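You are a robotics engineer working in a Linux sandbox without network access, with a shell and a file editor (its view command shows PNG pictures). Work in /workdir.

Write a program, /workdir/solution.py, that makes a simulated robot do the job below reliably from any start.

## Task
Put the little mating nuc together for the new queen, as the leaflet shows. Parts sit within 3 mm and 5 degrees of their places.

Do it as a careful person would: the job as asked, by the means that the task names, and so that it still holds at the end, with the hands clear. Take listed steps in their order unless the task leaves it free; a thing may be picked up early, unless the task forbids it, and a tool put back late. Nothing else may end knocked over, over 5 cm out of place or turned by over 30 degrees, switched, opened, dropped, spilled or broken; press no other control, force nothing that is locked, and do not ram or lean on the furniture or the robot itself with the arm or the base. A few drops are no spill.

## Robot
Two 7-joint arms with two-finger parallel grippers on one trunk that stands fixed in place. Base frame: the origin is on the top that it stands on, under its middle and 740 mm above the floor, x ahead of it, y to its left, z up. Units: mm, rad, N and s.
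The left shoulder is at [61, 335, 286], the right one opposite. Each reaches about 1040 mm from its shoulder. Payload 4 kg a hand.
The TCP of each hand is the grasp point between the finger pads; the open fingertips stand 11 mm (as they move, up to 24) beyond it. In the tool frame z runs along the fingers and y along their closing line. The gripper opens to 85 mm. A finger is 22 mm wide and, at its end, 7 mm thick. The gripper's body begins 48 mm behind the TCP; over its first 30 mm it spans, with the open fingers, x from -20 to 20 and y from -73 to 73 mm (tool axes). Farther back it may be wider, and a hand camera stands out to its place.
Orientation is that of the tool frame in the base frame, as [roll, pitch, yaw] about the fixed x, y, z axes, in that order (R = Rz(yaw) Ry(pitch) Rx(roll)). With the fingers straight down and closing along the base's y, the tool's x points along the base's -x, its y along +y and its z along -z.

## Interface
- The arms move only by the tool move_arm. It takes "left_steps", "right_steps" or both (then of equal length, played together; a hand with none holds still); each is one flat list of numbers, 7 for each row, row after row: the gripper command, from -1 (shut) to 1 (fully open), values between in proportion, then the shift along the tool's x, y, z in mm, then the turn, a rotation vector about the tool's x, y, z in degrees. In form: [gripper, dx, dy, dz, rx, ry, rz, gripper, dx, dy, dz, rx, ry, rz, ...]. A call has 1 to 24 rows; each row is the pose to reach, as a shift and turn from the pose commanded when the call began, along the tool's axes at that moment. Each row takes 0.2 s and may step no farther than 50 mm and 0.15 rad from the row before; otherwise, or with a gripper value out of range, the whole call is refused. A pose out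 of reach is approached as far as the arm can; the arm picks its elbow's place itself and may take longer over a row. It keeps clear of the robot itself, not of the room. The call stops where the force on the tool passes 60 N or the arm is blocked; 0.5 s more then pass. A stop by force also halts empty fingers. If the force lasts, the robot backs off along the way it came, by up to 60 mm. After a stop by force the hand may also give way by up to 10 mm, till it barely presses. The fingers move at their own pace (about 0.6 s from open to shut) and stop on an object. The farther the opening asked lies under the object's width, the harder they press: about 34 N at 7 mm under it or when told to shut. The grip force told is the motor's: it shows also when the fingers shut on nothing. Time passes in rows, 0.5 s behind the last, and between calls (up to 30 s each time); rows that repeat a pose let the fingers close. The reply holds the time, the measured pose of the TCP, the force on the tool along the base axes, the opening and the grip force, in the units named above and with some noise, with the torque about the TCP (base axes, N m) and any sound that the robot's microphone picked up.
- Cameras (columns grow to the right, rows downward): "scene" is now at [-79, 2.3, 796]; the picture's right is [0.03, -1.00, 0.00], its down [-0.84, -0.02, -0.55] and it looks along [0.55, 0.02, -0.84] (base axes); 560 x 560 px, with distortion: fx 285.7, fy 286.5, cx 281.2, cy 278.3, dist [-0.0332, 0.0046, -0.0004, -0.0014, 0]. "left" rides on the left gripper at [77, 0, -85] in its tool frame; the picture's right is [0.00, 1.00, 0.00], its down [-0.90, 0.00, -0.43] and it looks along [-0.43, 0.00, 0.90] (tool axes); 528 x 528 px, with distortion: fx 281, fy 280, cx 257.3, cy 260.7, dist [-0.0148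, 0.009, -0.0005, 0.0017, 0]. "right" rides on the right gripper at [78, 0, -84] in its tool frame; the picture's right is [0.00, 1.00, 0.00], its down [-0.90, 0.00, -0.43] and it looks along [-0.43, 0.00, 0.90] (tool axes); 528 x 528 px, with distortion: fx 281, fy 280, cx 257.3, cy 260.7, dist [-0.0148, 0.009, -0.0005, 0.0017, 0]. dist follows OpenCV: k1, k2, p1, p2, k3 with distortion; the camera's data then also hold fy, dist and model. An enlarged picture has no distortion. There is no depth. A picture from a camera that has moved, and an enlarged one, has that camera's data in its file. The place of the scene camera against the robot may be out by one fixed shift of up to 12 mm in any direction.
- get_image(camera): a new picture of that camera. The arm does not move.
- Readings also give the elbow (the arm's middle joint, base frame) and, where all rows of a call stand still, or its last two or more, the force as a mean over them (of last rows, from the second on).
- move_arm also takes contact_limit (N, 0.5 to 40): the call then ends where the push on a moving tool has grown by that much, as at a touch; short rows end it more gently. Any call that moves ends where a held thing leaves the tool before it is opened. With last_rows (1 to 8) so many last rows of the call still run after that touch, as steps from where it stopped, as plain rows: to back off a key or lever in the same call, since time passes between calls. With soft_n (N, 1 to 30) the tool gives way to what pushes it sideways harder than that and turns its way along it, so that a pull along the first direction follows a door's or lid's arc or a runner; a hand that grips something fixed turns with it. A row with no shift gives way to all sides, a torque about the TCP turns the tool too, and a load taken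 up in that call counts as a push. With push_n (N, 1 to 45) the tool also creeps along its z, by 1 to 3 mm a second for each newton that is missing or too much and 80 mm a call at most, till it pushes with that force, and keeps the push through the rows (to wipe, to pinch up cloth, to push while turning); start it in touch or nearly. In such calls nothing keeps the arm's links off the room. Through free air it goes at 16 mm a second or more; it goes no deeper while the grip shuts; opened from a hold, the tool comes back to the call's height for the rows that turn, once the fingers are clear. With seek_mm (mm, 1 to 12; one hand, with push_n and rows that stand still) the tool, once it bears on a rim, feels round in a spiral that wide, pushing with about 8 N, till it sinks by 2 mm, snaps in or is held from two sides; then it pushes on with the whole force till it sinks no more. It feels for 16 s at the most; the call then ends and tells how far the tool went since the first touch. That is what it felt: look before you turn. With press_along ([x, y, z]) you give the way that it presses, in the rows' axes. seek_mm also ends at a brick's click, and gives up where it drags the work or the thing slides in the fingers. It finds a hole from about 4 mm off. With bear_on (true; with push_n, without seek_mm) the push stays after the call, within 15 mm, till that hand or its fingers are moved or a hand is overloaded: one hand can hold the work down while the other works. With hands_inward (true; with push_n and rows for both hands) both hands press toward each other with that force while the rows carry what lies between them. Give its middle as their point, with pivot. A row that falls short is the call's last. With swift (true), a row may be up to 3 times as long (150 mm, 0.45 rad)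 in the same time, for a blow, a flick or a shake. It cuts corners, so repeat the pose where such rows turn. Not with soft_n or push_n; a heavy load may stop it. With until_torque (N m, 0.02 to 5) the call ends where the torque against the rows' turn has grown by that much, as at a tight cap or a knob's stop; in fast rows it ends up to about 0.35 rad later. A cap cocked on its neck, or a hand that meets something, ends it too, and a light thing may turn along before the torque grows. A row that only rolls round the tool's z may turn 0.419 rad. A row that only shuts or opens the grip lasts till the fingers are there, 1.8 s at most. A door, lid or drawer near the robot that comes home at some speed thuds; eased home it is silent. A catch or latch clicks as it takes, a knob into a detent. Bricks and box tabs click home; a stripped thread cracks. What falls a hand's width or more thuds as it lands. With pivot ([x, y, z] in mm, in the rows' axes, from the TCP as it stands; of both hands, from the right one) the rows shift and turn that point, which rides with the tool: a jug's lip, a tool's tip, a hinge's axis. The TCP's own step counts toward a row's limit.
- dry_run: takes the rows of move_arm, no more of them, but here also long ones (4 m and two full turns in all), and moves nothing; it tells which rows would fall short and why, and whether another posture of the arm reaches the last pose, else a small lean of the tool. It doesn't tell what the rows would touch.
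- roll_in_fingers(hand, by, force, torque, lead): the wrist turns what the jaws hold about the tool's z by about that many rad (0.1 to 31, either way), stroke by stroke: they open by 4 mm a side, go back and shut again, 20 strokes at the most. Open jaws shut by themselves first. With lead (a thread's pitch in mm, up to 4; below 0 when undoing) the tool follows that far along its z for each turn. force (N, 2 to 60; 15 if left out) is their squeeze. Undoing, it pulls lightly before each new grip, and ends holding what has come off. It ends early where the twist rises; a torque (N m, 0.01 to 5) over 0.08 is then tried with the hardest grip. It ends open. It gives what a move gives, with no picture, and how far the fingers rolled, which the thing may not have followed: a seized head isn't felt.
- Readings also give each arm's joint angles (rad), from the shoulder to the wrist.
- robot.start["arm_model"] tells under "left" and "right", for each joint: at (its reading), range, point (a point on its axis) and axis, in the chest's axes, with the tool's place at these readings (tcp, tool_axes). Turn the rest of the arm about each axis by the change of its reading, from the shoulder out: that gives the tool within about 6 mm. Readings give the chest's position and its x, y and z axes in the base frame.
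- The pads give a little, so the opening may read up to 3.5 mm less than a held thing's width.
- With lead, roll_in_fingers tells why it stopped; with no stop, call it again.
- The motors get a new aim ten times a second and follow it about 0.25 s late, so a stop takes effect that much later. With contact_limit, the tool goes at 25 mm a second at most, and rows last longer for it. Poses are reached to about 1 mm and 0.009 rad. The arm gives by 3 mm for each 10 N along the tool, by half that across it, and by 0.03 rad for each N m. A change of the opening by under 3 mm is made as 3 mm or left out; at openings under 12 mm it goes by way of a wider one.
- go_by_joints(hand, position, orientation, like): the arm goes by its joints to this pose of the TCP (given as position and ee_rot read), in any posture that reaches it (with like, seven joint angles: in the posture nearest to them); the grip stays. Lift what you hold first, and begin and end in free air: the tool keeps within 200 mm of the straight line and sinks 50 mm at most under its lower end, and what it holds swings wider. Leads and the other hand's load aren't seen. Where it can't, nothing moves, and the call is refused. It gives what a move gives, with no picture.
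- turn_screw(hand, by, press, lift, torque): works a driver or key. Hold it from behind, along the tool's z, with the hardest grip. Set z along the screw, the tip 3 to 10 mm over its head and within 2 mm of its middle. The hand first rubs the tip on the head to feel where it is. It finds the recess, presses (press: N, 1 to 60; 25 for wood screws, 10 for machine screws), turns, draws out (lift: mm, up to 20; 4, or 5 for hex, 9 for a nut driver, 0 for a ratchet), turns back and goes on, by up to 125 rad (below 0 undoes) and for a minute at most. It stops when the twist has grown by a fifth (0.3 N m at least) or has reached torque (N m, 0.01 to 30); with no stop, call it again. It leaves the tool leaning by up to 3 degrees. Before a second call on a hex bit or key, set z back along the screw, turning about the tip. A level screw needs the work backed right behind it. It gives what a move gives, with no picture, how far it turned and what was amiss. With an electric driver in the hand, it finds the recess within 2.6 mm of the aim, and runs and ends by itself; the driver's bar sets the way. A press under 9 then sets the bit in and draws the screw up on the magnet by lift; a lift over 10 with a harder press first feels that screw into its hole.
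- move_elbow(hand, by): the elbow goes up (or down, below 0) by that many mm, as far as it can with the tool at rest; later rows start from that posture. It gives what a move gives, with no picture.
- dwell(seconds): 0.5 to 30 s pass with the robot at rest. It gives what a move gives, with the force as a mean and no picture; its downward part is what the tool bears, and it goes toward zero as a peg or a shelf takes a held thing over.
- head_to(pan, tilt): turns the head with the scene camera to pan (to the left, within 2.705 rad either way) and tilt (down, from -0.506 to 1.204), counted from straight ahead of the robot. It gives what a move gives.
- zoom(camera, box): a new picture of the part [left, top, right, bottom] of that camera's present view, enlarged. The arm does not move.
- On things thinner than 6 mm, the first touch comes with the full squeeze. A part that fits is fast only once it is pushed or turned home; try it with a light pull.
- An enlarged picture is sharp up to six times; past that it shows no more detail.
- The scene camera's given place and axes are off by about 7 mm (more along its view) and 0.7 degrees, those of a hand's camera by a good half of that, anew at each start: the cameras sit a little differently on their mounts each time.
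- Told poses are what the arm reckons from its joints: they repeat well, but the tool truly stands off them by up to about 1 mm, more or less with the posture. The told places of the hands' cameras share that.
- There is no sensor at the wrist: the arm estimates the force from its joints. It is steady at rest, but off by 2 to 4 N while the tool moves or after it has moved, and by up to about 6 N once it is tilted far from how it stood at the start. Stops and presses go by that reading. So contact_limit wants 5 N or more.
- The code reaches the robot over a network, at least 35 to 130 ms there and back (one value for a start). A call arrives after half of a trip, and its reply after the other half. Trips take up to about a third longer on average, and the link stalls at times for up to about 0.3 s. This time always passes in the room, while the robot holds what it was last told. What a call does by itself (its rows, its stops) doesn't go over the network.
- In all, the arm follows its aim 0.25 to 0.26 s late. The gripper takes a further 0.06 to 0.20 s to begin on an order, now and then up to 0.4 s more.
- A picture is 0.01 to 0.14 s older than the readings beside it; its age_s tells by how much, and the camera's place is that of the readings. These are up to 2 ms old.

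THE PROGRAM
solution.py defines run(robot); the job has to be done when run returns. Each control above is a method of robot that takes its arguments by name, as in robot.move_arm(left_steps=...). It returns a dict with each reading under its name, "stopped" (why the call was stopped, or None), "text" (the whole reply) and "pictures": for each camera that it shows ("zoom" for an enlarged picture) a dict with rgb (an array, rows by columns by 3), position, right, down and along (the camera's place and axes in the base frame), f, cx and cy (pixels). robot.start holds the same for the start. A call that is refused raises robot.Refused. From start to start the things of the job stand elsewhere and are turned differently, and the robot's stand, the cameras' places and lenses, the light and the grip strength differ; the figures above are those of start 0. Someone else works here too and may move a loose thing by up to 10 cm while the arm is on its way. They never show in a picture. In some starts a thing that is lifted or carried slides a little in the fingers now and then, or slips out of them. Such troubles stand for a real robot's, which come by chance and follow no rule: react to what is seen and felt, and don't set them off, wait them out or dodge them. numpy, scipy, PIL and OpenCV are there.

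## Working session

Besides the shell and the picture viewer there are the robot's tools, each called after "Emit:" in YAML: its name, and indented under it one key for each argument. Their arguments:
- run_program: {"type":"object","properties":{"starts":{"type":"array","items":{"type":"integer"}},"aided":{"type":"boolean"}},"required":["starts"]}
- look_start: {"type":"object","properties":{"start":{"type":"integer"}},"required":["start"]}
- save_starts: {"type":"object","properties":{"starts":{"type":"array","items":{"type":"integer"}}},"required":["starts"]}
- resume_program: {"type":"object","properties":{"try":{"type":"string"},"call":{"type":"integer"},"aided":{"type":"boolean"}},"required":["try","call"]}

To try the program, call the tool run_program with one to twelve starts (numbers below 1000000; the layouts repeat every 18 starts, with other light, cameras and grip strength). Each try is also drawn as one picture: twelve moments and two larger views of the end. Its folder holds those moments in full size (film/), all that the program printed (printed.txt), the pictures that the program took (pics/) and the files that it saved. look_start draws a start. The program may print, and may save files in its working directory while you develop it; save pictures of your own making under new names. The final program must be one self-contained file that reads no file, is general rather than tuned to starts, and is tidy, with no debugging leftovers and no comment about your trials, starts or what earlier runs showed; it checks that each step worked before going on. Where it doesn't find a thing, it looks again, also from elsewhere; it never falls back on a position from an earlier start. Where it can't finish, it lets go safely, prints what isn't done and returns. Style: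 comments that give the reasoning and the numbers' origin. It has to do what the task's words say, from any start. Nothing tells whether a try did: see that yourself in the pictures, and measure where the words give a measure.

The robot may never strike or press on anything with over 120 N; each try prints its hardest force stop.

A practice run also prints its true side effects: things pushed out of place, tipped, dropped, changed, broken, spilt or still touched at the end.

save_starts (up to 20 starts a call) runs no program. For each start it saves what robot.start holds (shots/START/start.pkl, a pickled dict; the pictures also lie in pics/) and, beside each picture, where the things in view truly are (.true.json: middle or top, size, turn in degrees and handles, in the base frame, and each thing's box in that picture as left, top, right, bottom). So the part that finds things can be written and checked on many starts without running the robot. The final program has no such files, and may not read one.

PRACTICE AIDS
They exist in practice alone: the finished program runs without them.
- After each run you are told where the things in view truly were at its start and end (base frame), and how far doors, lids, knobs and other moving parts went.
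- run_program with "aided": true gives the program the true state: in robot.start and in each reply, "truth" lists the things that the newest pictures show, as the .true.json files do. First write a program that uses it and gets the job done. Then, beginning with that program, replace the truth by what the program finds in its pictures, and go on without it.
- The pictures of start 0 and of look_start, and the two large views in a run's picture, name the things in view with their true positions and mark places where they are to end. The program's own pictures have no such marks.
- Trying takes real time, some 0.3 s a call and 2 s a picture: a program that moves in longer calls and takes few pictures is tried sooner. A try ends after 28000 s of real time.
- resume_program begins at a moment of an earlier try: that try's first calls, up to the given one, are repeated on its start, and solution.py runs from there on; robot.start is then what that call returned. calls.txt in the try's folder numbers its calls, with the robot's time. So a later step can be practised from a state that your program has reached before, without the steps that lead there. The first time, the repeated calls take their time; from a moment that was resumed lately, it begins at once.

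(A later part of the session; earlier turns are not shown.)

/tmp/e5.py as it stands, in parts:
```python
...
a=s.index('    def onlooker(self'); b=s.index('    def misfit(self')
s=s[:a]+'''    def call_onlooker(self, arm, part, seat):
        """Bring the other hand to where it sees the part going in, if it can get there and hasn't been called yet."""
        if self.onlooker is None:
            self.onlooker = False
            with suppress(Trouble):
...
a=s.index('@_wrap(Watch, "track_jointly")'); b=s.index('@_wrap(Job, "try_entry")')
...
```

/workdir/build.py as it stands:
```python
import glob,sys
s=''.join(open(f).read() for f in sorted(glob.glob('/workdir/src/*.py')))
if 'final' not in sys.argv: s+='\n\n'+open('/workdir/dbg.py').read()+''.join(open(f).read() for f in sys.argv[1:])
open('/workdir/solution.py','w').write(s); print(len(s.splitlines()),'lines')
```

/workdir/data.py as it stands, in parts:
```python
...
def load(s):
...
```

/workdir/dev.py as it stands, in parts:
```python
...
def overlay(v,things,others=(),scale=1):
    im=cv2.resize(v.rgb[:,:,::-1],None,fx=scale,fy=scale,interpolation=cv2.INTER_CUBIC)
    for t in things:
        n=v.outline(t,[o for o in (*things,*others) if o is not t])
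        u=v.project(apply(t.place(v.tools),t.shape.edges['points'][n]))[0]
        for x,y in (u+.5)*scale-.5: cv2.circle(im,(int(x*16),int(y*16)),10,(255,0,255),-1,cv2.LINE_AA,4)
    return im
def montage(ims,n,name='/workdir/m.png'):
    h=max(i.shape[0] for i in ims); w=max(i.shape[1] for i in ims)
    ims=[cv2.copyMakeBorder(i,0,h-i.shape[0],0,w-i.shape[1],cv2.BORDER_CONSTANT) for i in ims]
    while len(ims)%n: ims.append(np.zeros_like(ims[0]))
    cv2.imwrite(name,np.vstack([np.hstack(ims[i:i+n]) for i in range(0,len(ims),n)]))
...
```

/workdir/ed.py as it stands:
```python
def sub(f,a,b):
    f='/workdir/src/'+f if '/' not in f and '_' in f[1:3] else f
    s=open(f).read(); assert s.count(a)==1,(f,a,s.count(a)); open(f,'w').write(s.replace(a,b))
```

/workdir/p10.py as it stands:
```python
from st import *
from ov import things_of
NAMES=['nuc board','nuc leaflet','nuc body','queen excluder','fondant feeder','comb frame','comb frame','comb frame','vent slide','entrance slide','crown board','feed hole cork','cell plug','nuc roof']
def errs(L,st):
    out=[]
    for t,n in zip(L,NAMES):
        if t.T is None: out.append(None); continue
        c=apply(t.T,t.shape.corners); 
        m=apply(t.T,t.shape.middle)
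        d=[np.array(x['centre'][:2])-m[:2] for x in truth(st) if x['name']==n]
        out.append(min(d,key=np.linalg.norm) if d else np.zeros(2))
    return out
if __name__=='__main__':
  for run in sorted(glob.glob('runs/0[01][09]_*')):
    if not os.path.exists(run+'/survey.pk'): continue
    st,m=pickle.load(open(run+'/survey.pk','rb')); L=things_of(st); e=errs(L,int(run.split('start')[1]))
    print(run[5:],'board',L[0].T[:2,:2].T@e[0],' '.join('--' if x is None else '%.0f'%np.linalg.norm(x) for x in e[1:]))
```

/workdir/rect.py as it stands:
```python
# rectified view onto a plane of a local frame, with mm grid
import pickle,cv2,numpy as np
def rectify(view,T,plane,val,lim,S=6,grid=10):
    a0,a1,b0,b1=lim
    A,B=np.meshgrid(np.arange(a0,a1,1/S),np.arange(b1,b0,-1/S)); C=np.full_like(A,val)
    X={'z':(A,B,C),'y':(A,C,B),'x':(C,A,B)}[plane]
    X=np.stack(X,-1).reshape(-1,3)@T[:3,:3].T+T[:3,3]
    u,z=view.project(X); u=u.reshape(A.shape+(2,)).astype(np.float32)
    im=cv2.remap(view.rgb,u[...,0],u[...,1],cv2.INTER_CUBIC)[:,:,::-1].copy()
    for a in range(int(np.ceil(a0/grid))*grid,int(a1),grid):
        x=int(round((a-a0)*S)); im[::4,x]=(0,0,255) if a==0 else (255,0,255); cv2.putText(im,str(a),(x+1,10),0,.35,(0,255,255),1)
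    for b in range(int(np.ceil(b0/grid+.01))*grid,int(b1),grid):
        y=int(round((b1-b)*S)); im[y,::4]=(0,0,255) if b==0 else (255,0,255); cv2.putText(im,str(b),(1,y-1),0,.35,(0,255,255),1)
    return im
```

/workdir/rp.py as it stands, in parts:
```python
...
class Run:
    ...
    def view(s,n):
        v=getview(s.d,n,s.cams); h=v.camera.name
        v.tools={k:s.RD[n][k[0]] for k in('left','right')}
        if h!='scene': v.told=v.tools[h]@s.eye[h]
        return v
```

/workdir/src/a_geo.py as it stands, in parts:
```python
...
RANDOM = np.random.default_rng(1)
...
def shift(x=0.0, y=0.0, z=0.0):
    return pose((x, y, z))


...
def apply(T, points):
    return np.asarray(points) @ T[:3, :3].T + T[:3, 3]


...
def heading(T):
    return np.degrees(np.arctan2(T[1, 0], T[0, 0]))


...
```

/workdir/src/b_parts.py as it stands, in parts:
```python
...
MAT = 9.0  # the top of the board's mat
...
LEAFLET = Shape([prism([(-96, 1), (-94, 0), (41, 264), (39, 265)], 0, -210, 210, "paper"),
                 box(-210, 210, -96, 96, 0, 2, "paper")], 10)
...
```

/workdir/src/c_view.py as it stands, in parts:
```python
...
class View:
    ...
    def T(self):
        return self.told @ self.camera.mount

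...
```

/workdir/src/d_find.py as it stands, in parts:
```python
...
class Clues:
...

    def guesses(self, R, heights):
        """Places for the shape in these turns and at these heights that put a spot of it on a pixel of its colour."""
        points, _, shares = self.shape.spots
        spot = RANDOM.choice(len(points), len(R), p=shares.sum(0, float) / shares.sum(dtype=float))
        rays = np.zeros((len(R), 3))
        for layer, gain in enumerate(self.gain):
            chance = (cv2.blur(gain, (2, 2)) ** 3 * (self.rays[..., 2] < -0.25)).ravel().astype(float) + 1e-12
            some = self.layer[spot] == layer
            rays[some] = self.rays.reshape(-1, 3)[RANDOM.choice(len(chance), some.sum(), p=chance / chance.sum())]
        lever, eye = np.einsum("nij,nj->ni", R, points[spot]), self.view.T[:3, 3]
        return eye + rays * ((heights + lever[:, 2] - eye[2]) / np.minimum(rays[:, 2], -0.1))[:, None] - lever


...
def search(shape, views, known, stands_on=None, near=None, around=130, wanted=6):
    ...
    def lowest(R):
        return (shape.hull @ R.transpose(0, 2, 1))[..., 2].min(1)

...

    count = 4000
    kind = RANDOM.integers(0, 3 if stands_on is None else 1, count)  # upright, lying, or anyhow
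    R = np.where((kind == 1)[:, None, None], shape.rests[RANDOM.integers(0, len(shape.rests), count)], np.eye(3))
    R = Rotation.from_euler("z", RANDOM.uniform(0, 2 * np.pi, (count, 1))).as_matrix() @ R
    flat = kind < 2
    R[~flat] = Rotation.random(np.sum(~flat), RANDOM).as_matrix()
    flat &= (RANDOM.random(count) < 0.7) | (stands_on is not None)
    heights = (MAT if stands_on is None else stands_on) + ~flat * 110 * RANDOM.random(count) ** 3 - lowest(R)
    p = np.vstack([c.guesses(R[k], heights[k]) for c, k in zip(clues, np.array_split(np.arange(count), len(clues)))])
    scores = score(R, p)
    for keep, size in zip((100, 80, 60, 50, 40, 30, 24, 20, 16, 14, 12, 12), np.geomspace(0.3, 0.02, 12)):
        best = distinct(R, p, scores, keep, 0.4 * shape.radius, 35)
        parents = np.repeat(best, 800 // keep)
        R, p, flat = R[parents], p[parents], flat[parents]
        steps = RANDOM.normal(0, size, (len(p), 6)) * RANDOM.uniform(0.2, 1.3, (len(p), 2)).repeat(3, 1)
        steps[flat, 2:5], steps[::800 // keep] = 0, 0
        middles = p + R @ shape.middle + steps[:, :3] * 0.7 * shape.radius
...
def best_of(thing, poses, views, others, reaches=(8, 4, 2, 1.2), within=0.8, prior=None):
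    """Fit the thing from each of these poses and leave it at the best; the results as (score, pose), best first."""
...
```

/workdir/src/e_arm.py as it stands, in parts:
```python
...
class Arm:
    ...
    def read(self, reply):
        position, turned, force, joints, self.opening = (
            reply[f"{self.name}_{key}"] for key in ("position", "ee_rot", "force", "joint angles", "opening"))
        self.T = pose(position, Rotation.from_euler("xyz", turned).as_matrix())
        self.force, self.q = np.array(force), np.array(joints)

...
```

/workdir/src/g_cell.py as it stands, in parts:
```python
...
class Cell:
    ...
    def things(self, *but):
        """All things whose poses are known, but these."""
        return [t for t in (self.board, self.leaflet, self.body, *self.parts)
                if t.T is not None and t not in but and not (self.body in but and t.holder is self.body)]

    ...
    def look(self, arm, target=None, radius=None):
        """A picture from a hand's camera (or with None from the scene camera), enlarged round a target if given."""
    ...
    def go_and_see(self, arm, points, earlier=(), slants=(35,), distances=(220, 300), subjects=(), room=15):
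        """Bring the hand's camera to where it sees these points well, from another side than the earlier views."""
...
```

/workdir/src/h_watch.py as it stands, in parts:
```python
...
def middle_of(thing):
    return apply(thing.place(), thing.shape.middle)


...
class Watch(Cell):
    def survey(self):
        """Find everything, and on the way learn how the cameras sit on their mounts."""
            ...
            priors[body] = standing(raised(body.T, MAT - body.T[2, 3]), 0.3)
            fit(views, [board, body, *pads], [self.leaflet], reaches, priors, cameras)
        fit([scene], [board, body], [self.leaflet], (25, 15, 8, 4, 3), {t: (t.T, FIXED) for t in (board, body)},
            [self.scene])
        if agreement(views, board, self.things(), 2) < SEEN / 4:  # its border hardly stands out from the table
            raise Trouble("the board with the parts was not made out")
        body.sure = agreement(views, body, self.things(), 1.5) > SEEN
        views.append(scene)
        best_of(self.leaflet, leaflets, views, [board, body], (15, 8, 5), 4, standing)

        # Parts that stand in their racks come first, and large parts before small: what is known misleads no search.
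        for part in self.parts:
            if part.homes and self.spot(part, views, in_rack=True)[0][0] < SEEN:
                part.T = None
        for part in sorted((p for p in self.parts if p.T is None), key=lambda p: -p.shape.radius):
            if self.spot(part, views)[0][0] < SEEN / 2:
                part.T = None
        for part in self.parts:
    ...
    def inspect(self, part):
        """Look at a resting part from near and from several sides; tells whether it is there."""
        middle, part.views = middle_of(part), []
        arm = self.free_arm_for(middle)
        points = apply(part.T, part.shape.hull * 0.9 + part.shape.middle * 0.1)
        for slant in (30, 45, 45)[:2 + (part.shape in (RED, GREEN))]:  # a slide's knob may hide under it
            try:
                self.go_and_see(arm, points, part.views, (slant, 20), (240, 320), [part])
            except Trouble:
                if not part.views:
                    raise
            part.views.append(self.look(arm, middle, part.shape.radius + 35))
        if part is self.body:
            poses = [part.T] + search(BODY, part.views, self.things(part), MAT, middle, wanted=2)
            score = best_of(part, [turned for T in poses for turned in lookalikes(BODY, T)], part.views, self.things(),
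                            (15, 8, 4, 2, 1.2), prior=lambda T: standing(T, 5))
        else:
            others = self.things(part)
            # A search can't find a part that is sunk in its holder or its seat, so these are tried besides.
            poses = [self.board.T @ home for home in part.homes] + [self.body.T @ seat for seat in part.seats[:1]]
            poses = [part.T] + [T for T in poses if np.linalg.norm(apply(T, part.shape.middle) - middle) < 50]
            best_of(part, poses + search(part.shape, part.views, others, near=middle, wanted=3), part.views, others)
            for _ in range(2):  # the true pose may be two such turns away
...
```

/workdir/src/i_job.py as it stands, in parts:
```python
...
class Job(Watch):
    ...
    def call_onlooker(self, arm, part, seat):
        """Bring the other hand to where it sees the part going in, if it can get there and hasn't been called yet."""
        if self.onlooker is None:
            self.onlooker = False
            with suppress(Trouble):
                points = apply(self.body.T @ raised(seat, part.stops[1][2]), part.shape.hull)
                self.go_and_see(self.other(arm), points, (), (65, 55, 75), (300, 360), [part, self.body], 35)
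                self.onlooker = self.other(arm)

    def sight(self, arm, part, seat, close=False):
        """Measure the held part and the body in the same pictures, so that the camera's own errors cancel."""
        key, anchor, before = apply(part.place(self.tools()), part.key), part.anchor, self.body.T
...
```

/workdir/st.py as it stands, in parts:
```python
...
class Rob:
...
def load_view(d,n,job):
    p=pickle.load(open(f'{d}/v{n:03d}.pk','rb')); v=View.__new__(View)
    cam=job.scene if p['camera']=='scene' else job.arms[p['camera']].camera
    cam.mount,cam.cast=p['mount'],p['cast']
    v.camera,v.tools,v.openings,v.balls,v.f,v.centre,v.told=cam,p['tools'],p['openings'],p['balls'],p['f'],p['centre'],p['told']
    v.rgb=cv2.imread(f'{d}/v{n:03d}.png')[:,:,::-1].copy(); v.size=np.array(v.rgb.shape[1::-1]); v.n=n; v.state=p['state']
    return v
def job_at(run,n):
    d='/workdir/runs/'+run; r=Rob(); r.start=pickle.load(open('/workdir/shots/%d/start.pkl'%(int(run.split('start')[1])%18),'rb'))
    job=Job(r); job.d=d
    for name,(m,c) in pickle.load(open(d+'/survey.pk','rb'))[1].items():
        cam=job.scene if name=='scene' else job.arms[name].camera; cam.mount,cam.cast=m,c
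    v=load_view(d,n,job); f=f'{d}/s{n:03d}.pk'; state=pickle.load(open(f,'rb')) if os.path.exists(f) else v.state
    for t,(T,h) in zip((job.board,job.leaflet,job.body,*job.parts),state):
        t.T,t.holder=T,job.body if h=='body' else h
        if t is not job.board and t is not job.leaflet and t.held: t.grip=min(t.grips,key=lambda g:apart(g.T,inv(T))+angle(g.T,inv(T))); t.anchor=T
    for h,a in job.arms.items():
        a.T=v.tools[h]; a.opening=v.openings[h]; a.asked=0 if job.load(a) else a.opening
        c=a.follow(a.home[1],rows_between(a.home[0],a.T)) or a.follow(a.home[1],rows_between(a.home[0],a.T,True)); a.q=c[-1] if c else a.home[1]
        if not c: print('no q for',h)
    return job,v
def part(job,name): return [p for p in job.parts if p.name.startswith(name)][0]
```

View /workdir/m.png

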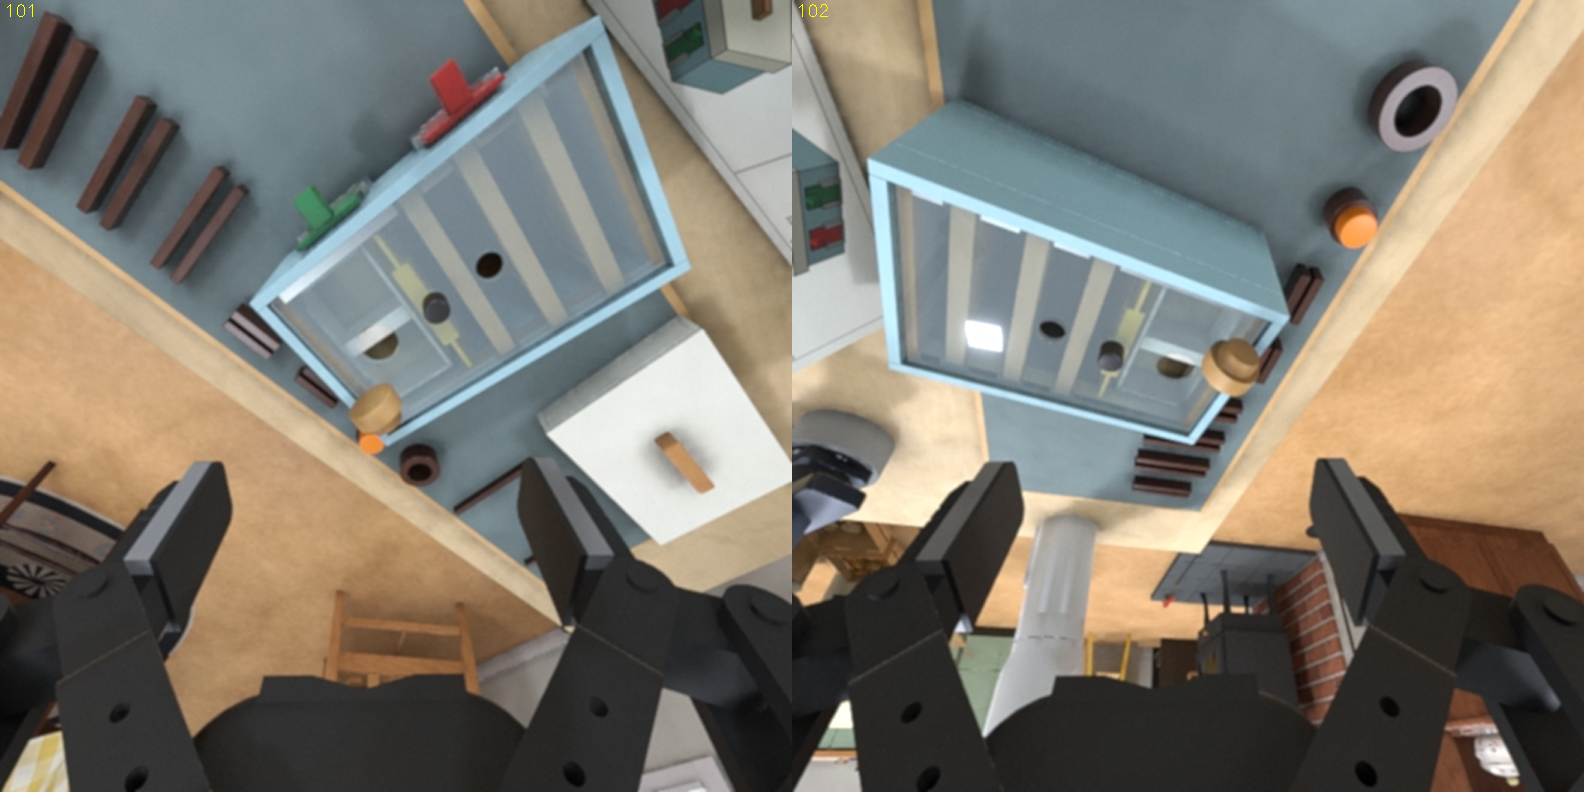

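```bash
cd /workdir && export OMP_NUM_THREADS=1 OPENBLAS_NUM_THREADS=1; cat > q20.py <<'EOF'
from st import *
job,v=job_at('023_start83',101); p=part(job,'cork'); views=[v,load_view(job.d,102,job)]
near=apply(job.body.T,(63,0,149))
for k in range(6):
    t=time.time(); r=job.spot(p,views,near); print(['%.2f'%s for s,_ in r[:3]],middle_of(p).round(),'%.1f'%(time.time()-t))
EOF
python q20.py
cat > /tmp/e1.py <<'EOF'
from ed import sub
sub('d_find.py','''    def guesses(self, R, heights):
        """Places for the shape in these turns and at these heights that put a spot of it on a pixel of its colour."""
        points, _, shares = self.shape.spots
        spot = RANDOM.choice(len(points), len(R), p=shares.sum(0, float) / shares.sum(dtype=float))
        rays = np.zeros((len(R), 3))
        for layer, gain in enumerate(self.gain):
            chance = (cv2.blur(gain, (2, 2)) ** 3 * (self.rays[..., 2] < -0.25)).ravel().astype(float) + 1e-12
''','''    def guesses(self, R, heights):
        """Places for the shape in these turns and at these heights that put a spot of it on a pixel of its colour.
        A patch of that colour that is much larger than the shape, such as the bare table, gets few of them."""
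        points, _, shares = self.shape.spots
        spot = RANDOM.choice(len(points), len(R), p=shares.sum(0, float) / shares.sum(dtype=float))
        rays = np.zeros((len(R), 3))
        span = int(2 * self.shape.radius * self.view.f / self.view.T[2, 3]) + 2  # twice its size, in these pixels
        alone = np.maximum(1 - cv2.blur(self.any_gain, (span, span)), 0.1) ** 3 * (self.rays[..., 2] < -0.25)
        for layer, gain in enumerate(self.gain):
            chance = (cv2.blur(gain, (2, 2)) ** 3 * alone).ravel().astype(float) + 1e-12
''')
sub('d_find.py','''    heights = (MAT if stands_on is None else stands_on) + ~flat * 110 * RANDOM.random(count) ** 3 - lowest(R)
''','''    # What doesn't lie on the mat mostly leans on something low, or else lies on the nuc.
    above = np.where(RANDOM.random(count) < 0.7, 110 * RANDOM.random(count) ** 3, RANDOM.uniform(90, 110, count))
    heights = (MAT if stands_on is None else stands_on) + ~flat * above - lowest(R)
''')
sub('h_watch.py','''            try:
                self.go_and_see(arm, points, part.views, (slant, 20), (240, 320), [part])
            except Trouble:
                if not part.views:
                    raise
            part.views.append(self.look(arm, middle, part.shape.radius + 35))
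        if part is self.body:
''','''            with suppress(Trouble):
                self.go_and_see(arm, points, part.views, (slant, 20), (240, 320), [part])
                part.views.append(self.look(arm, middle, part.shape.radius + 35))
        if not part.views:
            return False
        if part is self.body:
''')
EOF
PYTHONPATH=/workdir python /tmp/e1.py; python build.py; python q20.py
```

```text
['0.01', '0.00', '0.00'] [638.  19.  24.] 0.8
['0.28', '0.01', '0.00'] [494. -18. 128.] 0.6
['0.01', '0.00', '0.00'] [638.  19.  24.] 0.6
['0.01', '0.00', '0.00'] [638.  19.  24.] 0.6
['0.01', '0.00', '0.00'] [638.  19.  24.] 0.6
['0.01', '0.00', '0.00'] [638.  19.  24.] 0.6
2360 lines
['0.55', '0.48', '0.45'] [494. -15. 129.] 0.8
['0.47', '0.41', '0.35'] [493. -14. 132.] 0.7
['0.56', '0.49', '0.48'] [494. -15. 129.] 0.7
['0.55', '0.46', '0.37'] [494. -15. 129.] 0.7
['0.56', '0.48', '0.46'] [494. -15. 129.] 0.7
['0.53', '0.47', '0.32'] [494. -15. 129.] 0.7
```

```bash
cd /workdir && cat rs.py; ls runs/015_start60 | head -3; ls runs/015_start60/*.png | wc -l
```

```text
# replay the survey of stored runs
from p10 import *
def replay(run,verbose=False):
    d='/workdir/runs/'+run; r=Rob(); r.start=pickle.load(open('/workdir/shots/%d/start.pkl'%(int(run.split('start')[1])%18),'rb'))
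    job=Job(r); n=[0]; job.vs=[]
    job.play=job.park=job.go_and_see=lambda *a,**k:None
    def look(arm,*a):
        n[0]+=1; cam=arm.camera if arm else job.scene; m,c=cam.mount,cam.cast
        v=load_view(d,n[0],job); cam.mount,cam.cast=m,c; job.vs.append(v); return v
    job.look=look; job.survey(); return job
if __name__=='__main__':
  for run in sys.argv[1:]:
    t=time.process_time(); job=replay(run); L=[job.board,job.leaflet,job.body,*job.parts]; e=errs(L,int(run.split('start')[1]))
    print(run,'board',L[0].T[:2,:2].T@e[0],'%.2f'%agreement(job.vs[2:],job.board,job.things(),1.5),' '.join('--' if x is None else '%.0f'%np.linalg.norm(x) for x in e[1:]),'%.0fs'%(time.process_time()-t),flush=True)
calls.txt
film.png
log.txt
106
```

```bash
cd /workdir && export OMP_NUM_THREADS=1 OPENBLAS_NUM_THREADS=1; cat > rs2.py <<'EOF'
# replay surveys and compare with what the stored run found
from st import *
def replay(run):
    d='/workdir/runs/'+run; r=Rob(); r.start=pickle.load(open('/workdir/shots/%d/start.pkl'%(int(run.split('start')[1])%18),'rb'))
    job=Job(r); n=[0]; job.vs=[]
    job.play=job.park=job.go_and_see=lambda *a,**k:None
    def look(arm,*a):
        n[0]+=1; cam=arm.camera if arm else job.scene; m,c=cam.mount,cam.cast
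        v=load_view(d,n[0],job); cam.mount,cam.cast=m,c; job.vs.append(v); return v
    job.look=look; job.survey(); return job,pickle.load(open(d+'/survey.pk','rb'))[0]
for run in sys.argv[1:]:
    t=time.process_time(); job,old=replay(run); L=[job.board,job.leaflet,job.body,*job.parts]
    print(run,' '.join(('--' if T is None else 'LOST') if a.T is None else 'NEW' if T is None else '%.0f'%np.linalg.norm(middle_of(a)-apply(T,a.shape.middle)) for a,(T,_) in zip(L,old)),'%.0fs'%(time.process_time()-t),flush=True)
EOF
(python rs2.py 015_start5{4,5,6,7,8,9} 023_start7{6,7,8,9} > /tmp/a.txt 2>&1 &  python rs2.py 015_start6{0,1,2,3,4,5} 023_start8{0,1,2,3} > /tmp/b.txt 2>&1; wait); cat /tmp/a.txt /tmp/b.txt
```

```text
015_start54 0 0 0 0 0 0 0 0 0 0 0 0 0 0 25s
015_start55 0 0 0 0 0 0 0 0 0 0 0 0 0 0 18s
015_start56 0 0 0 0 0 0 0 0 0 0 0 0 0 0 24s
015_start57 0 2 0 0 0 0 0 0 0 0 0 0 0 0 19s
015_start58 0 0 0 0 0 0 0 0 4 0 0 0 4 0 24s
015_start59 0 0 0 0 0 0 0 0 21 18 0 0 0 0 22s
023_start76 0 4 0 0 0 0 0 0 0 3 0 0 0 0 23s
023_start77 0 0 0 0 0 0 0 0 21 0 0 0 0 0 23s
023_start78 0 0 0 0 0 0 0 0 0 0 0 0 0 0 25s
023_start79 0 0 0 0 0 0 0 0 0 0 0 0 0 0 24s
015_start60 0 0 0 0 0 0 0 0 0 21 0 0 0 0 26s
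015_start61 0 0 0 0 0 0 0 0 0 0 0 0 0 0 22s
015_start62 0 0 0 0 0 0 0 0 0 0 0 0 9 0 22s
015_start63 0 0 0 0 0 0 0 0 0 21 0 0 0 0 24s
015_start64 0 0 0 0 0 0 0 0 0 0 0 0 0 0 21s
015_start65 0 0 0 0 0 0 0 0 0 0 0 0 0 0 21s
023_start80 0 0 0 0 0 0 0 0 21 0 0 0 8 0 23s
023_start81 0 0 0 0 0 0 0 0 0 1 0 0 0 0 26s
023_start82 0 0 0 0 0 0 0 0 0 0 0 0 5 0 22s
023_start83 0 23 0 0 0 0 0 0 0 11 0 0 0 0 20s
```

```bash
cd /workdir && export OMP_NUM_THREADS=1 OPENBLAS_NUM_THREADS=1; cat > q21.py <<'EOF'
src=open('rs2.py').read().split('for run in sys.argv')[0]; exec(src)
tr={'023_start83':(293,302),'023_start76':(223,230),'023_start82':(281,246)}
for run in ['023_start83']*3+['023_start76','023_start82']:
    job,old=replay(run); print(run,(middle_of(job.leaflet)[:2]-tr[run]).round(),'%.0f'%heading(job.leaflet.T),(apply(old[1][0],LEAFLET.middle)[:2]-tr[run]).round(),'%.0f'%heading(old[1][0]),flush=True)
EOF
python q21.py
```

```text
023_start83 [-17. -21.] 52 [-3. -3.] 52
023_start83 [-17. -21.] 52 [-3. -3.] 52
023_start83 [-17. -21.] 52 [-3. -3.] 52
023_start76 [-4. -2.] 50 [-4. -2.] 50
023_start82 [-1.  1.] 45 [-1.  1.] 45
```

```bash
cd /workdir && export OMP_NUM_THREADS=1 OPENBLAS_NUM_THREADS=1; head -20 dev.py; cat > q22.py <<'EOF'
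src=open('rs2.py').read().split('for run in sys.argv')[0]; exec(src)
import dev
g=Job.survey.__globals__; old_best=g['best_of']
def bo(thing,poses,views,*a,**k):
    r=old_best(thing,poses,views,*a,**k)
    if thing.shape is LEAFLET: print([('%.3f'%s,(apply(T,LEAFLET.middle)[:2]-(293,302)).round().tolist()) for s,T in r[:8]])
    return r
g['best_of']=bo
job,old=replay('023_start83')
montage([overlay(v,[job.leaflet],job.things(),1.0) for v in (job.vs[1],job.vs[2],job.vs[3],job.vs[4],job.vs[6],job.vs[7])],3)
EOF
python q22.py; grep -n "best board/leaflet" runs/023_start83/log.txt | cut -c1-200
```

```text
import glob,pickle,json,sys,os,time
exec(''.join(open(f).read() for f in sorted(glob.glob('/workdir/src/*.py'))))
from rect import rectify
def truth(s):
    seen={}
    for c in ['scene','left','right']:
        for t in json.load(open(f'/workdir/shots/{s%18}/pics/000_{c}.true.json'))['things']:
            seen[(t['name'],tuple(t['centre']))]=t
    return list(seen.values())
def oldview(path,cam,mounts):
    return View(pickle.load(open(path+'.pkl','rb')),mounts[cam])
def overlay(v,things,others=(),scale=1):
    im=cv2.resize(v.rgb[:,:,::-1],None,fx=scale,fy=scale,interpolation=cv2.INTER_CUBIC)
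    for t in things:
        n=v.outline(t,[o for o in (*things,*others) if o is not t])
        u=v.project(apply(t.place(v.tools),t.shape.edges['points'][n]))[0]
        for x,y in (u+.5)*scale-.5: cv2.circle(im,(int(x*16),int(y*16)),10,(255,0,255),-1,cv2.LINE_AA,4)
    return im
def montage(ims,n,name='/workdir/m.png'):
    h=max(i.shape[0] for i in ims); w=max(i.shape[1] for i in ims)
[('0.637', [-26.0, -13.0]), ('0.636', [-26.0, -13.0]), ('0.635', [-26.0, -13.0]), ('0.383', [19.0, 44.0]), ('0.379', [-45.0, -37.0]), ('0.372', [-19.0, -18.0]), ('0.323', [-49.0, -45.0]), ('0.256', [-73.0, -73.0])]
[('0.356', [-17.0, -21.0]), ('0.356', [-17.0, -21.0]), ('0.352', [-18.0, -22.0])]
6:   best board/leaflet survey<get_bearings 0.10 0.07 (446.5 16.4 -0.7|0.1 0.0 45.9)
8:   best board/leaflet survey<get_bearings 0.64 0.64 0.52 0.42 0.36 0.32 0.29 0.28 0.23 0.20 0.18 0.17 0.14 0.14 0.11 0.11 0.10 (266.9 288.9 0.1|-0.1 -0.1 51.9)
22:   best board/leaflet survey<get_bearings 0.09 0.07 (463.4 17.3 -0.7|0.0 -0.1 45.0)
24:   best board/leaflet survey<get_bearings 0.15 0.15 0.11 0.11 0.09 0.09 0.08 0.08 0.07 0.07 0.06 0.06 0.06 0.06 0.06 (470.6 24.5 -0.7|0.0 -0.0 45.0)
25:   best board/leaflet survey<get_bearings 0.18 0.18 0.11 0.10 0.09 0.09 0.08 0.08 0.07 0.06 0.05 0.05 0.05 0.04 0.04 (470.6 24.3 -0.9|0.0 0.1 44.9)
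26:   best board/leaflet survey<get_bearings 0.59 0.35 0.35 (290.0 298.6 1.4|-0.2 -0.0 51.6)
```

```bash
cd /workdir && export OMP_NUM_THREADS=1 OPENBLAS_NUM_THREADS=1; cat > /tmp/e1.py <<'EOF'
from ed import sub
sub('h_watch.py','''        best_of(self.leaflet, leaflets, views, [board, body], (15, 8, 5), 4, standing)
''','''        leaflets = [T @ shift(x) for T in leaflets for x in (0, 25, -25)]  # a printed frame can pass for its edge
        best_of(self.leaflet, leaflets, views, [board, body], (15, 8, 5), 4, standing)
''')
EOF
PYTHONPATH=/workdir python /tmp/e1.py; python q21.py; echo '_CAP[0] = 1600' > nd3.py; python build.py nd3.py; awk 'length>120' src/*.py; rm -rf /workdir/bak_024; cp -r src /workdir/bak_024
```

```text
023_start83 [-1.  1.] 52 [-3. -3.] 52
023_start83 [-1.  1.] 52 [-3. -3.] 52
023_start83 [-1.  1.] 52 [-3. -3.] 52
023_start76 [-1.  1.] 50 [-4. -2.] 50
023_start82 [-1.  1.] 45 [-1.  1.] 45
2362 lines
```

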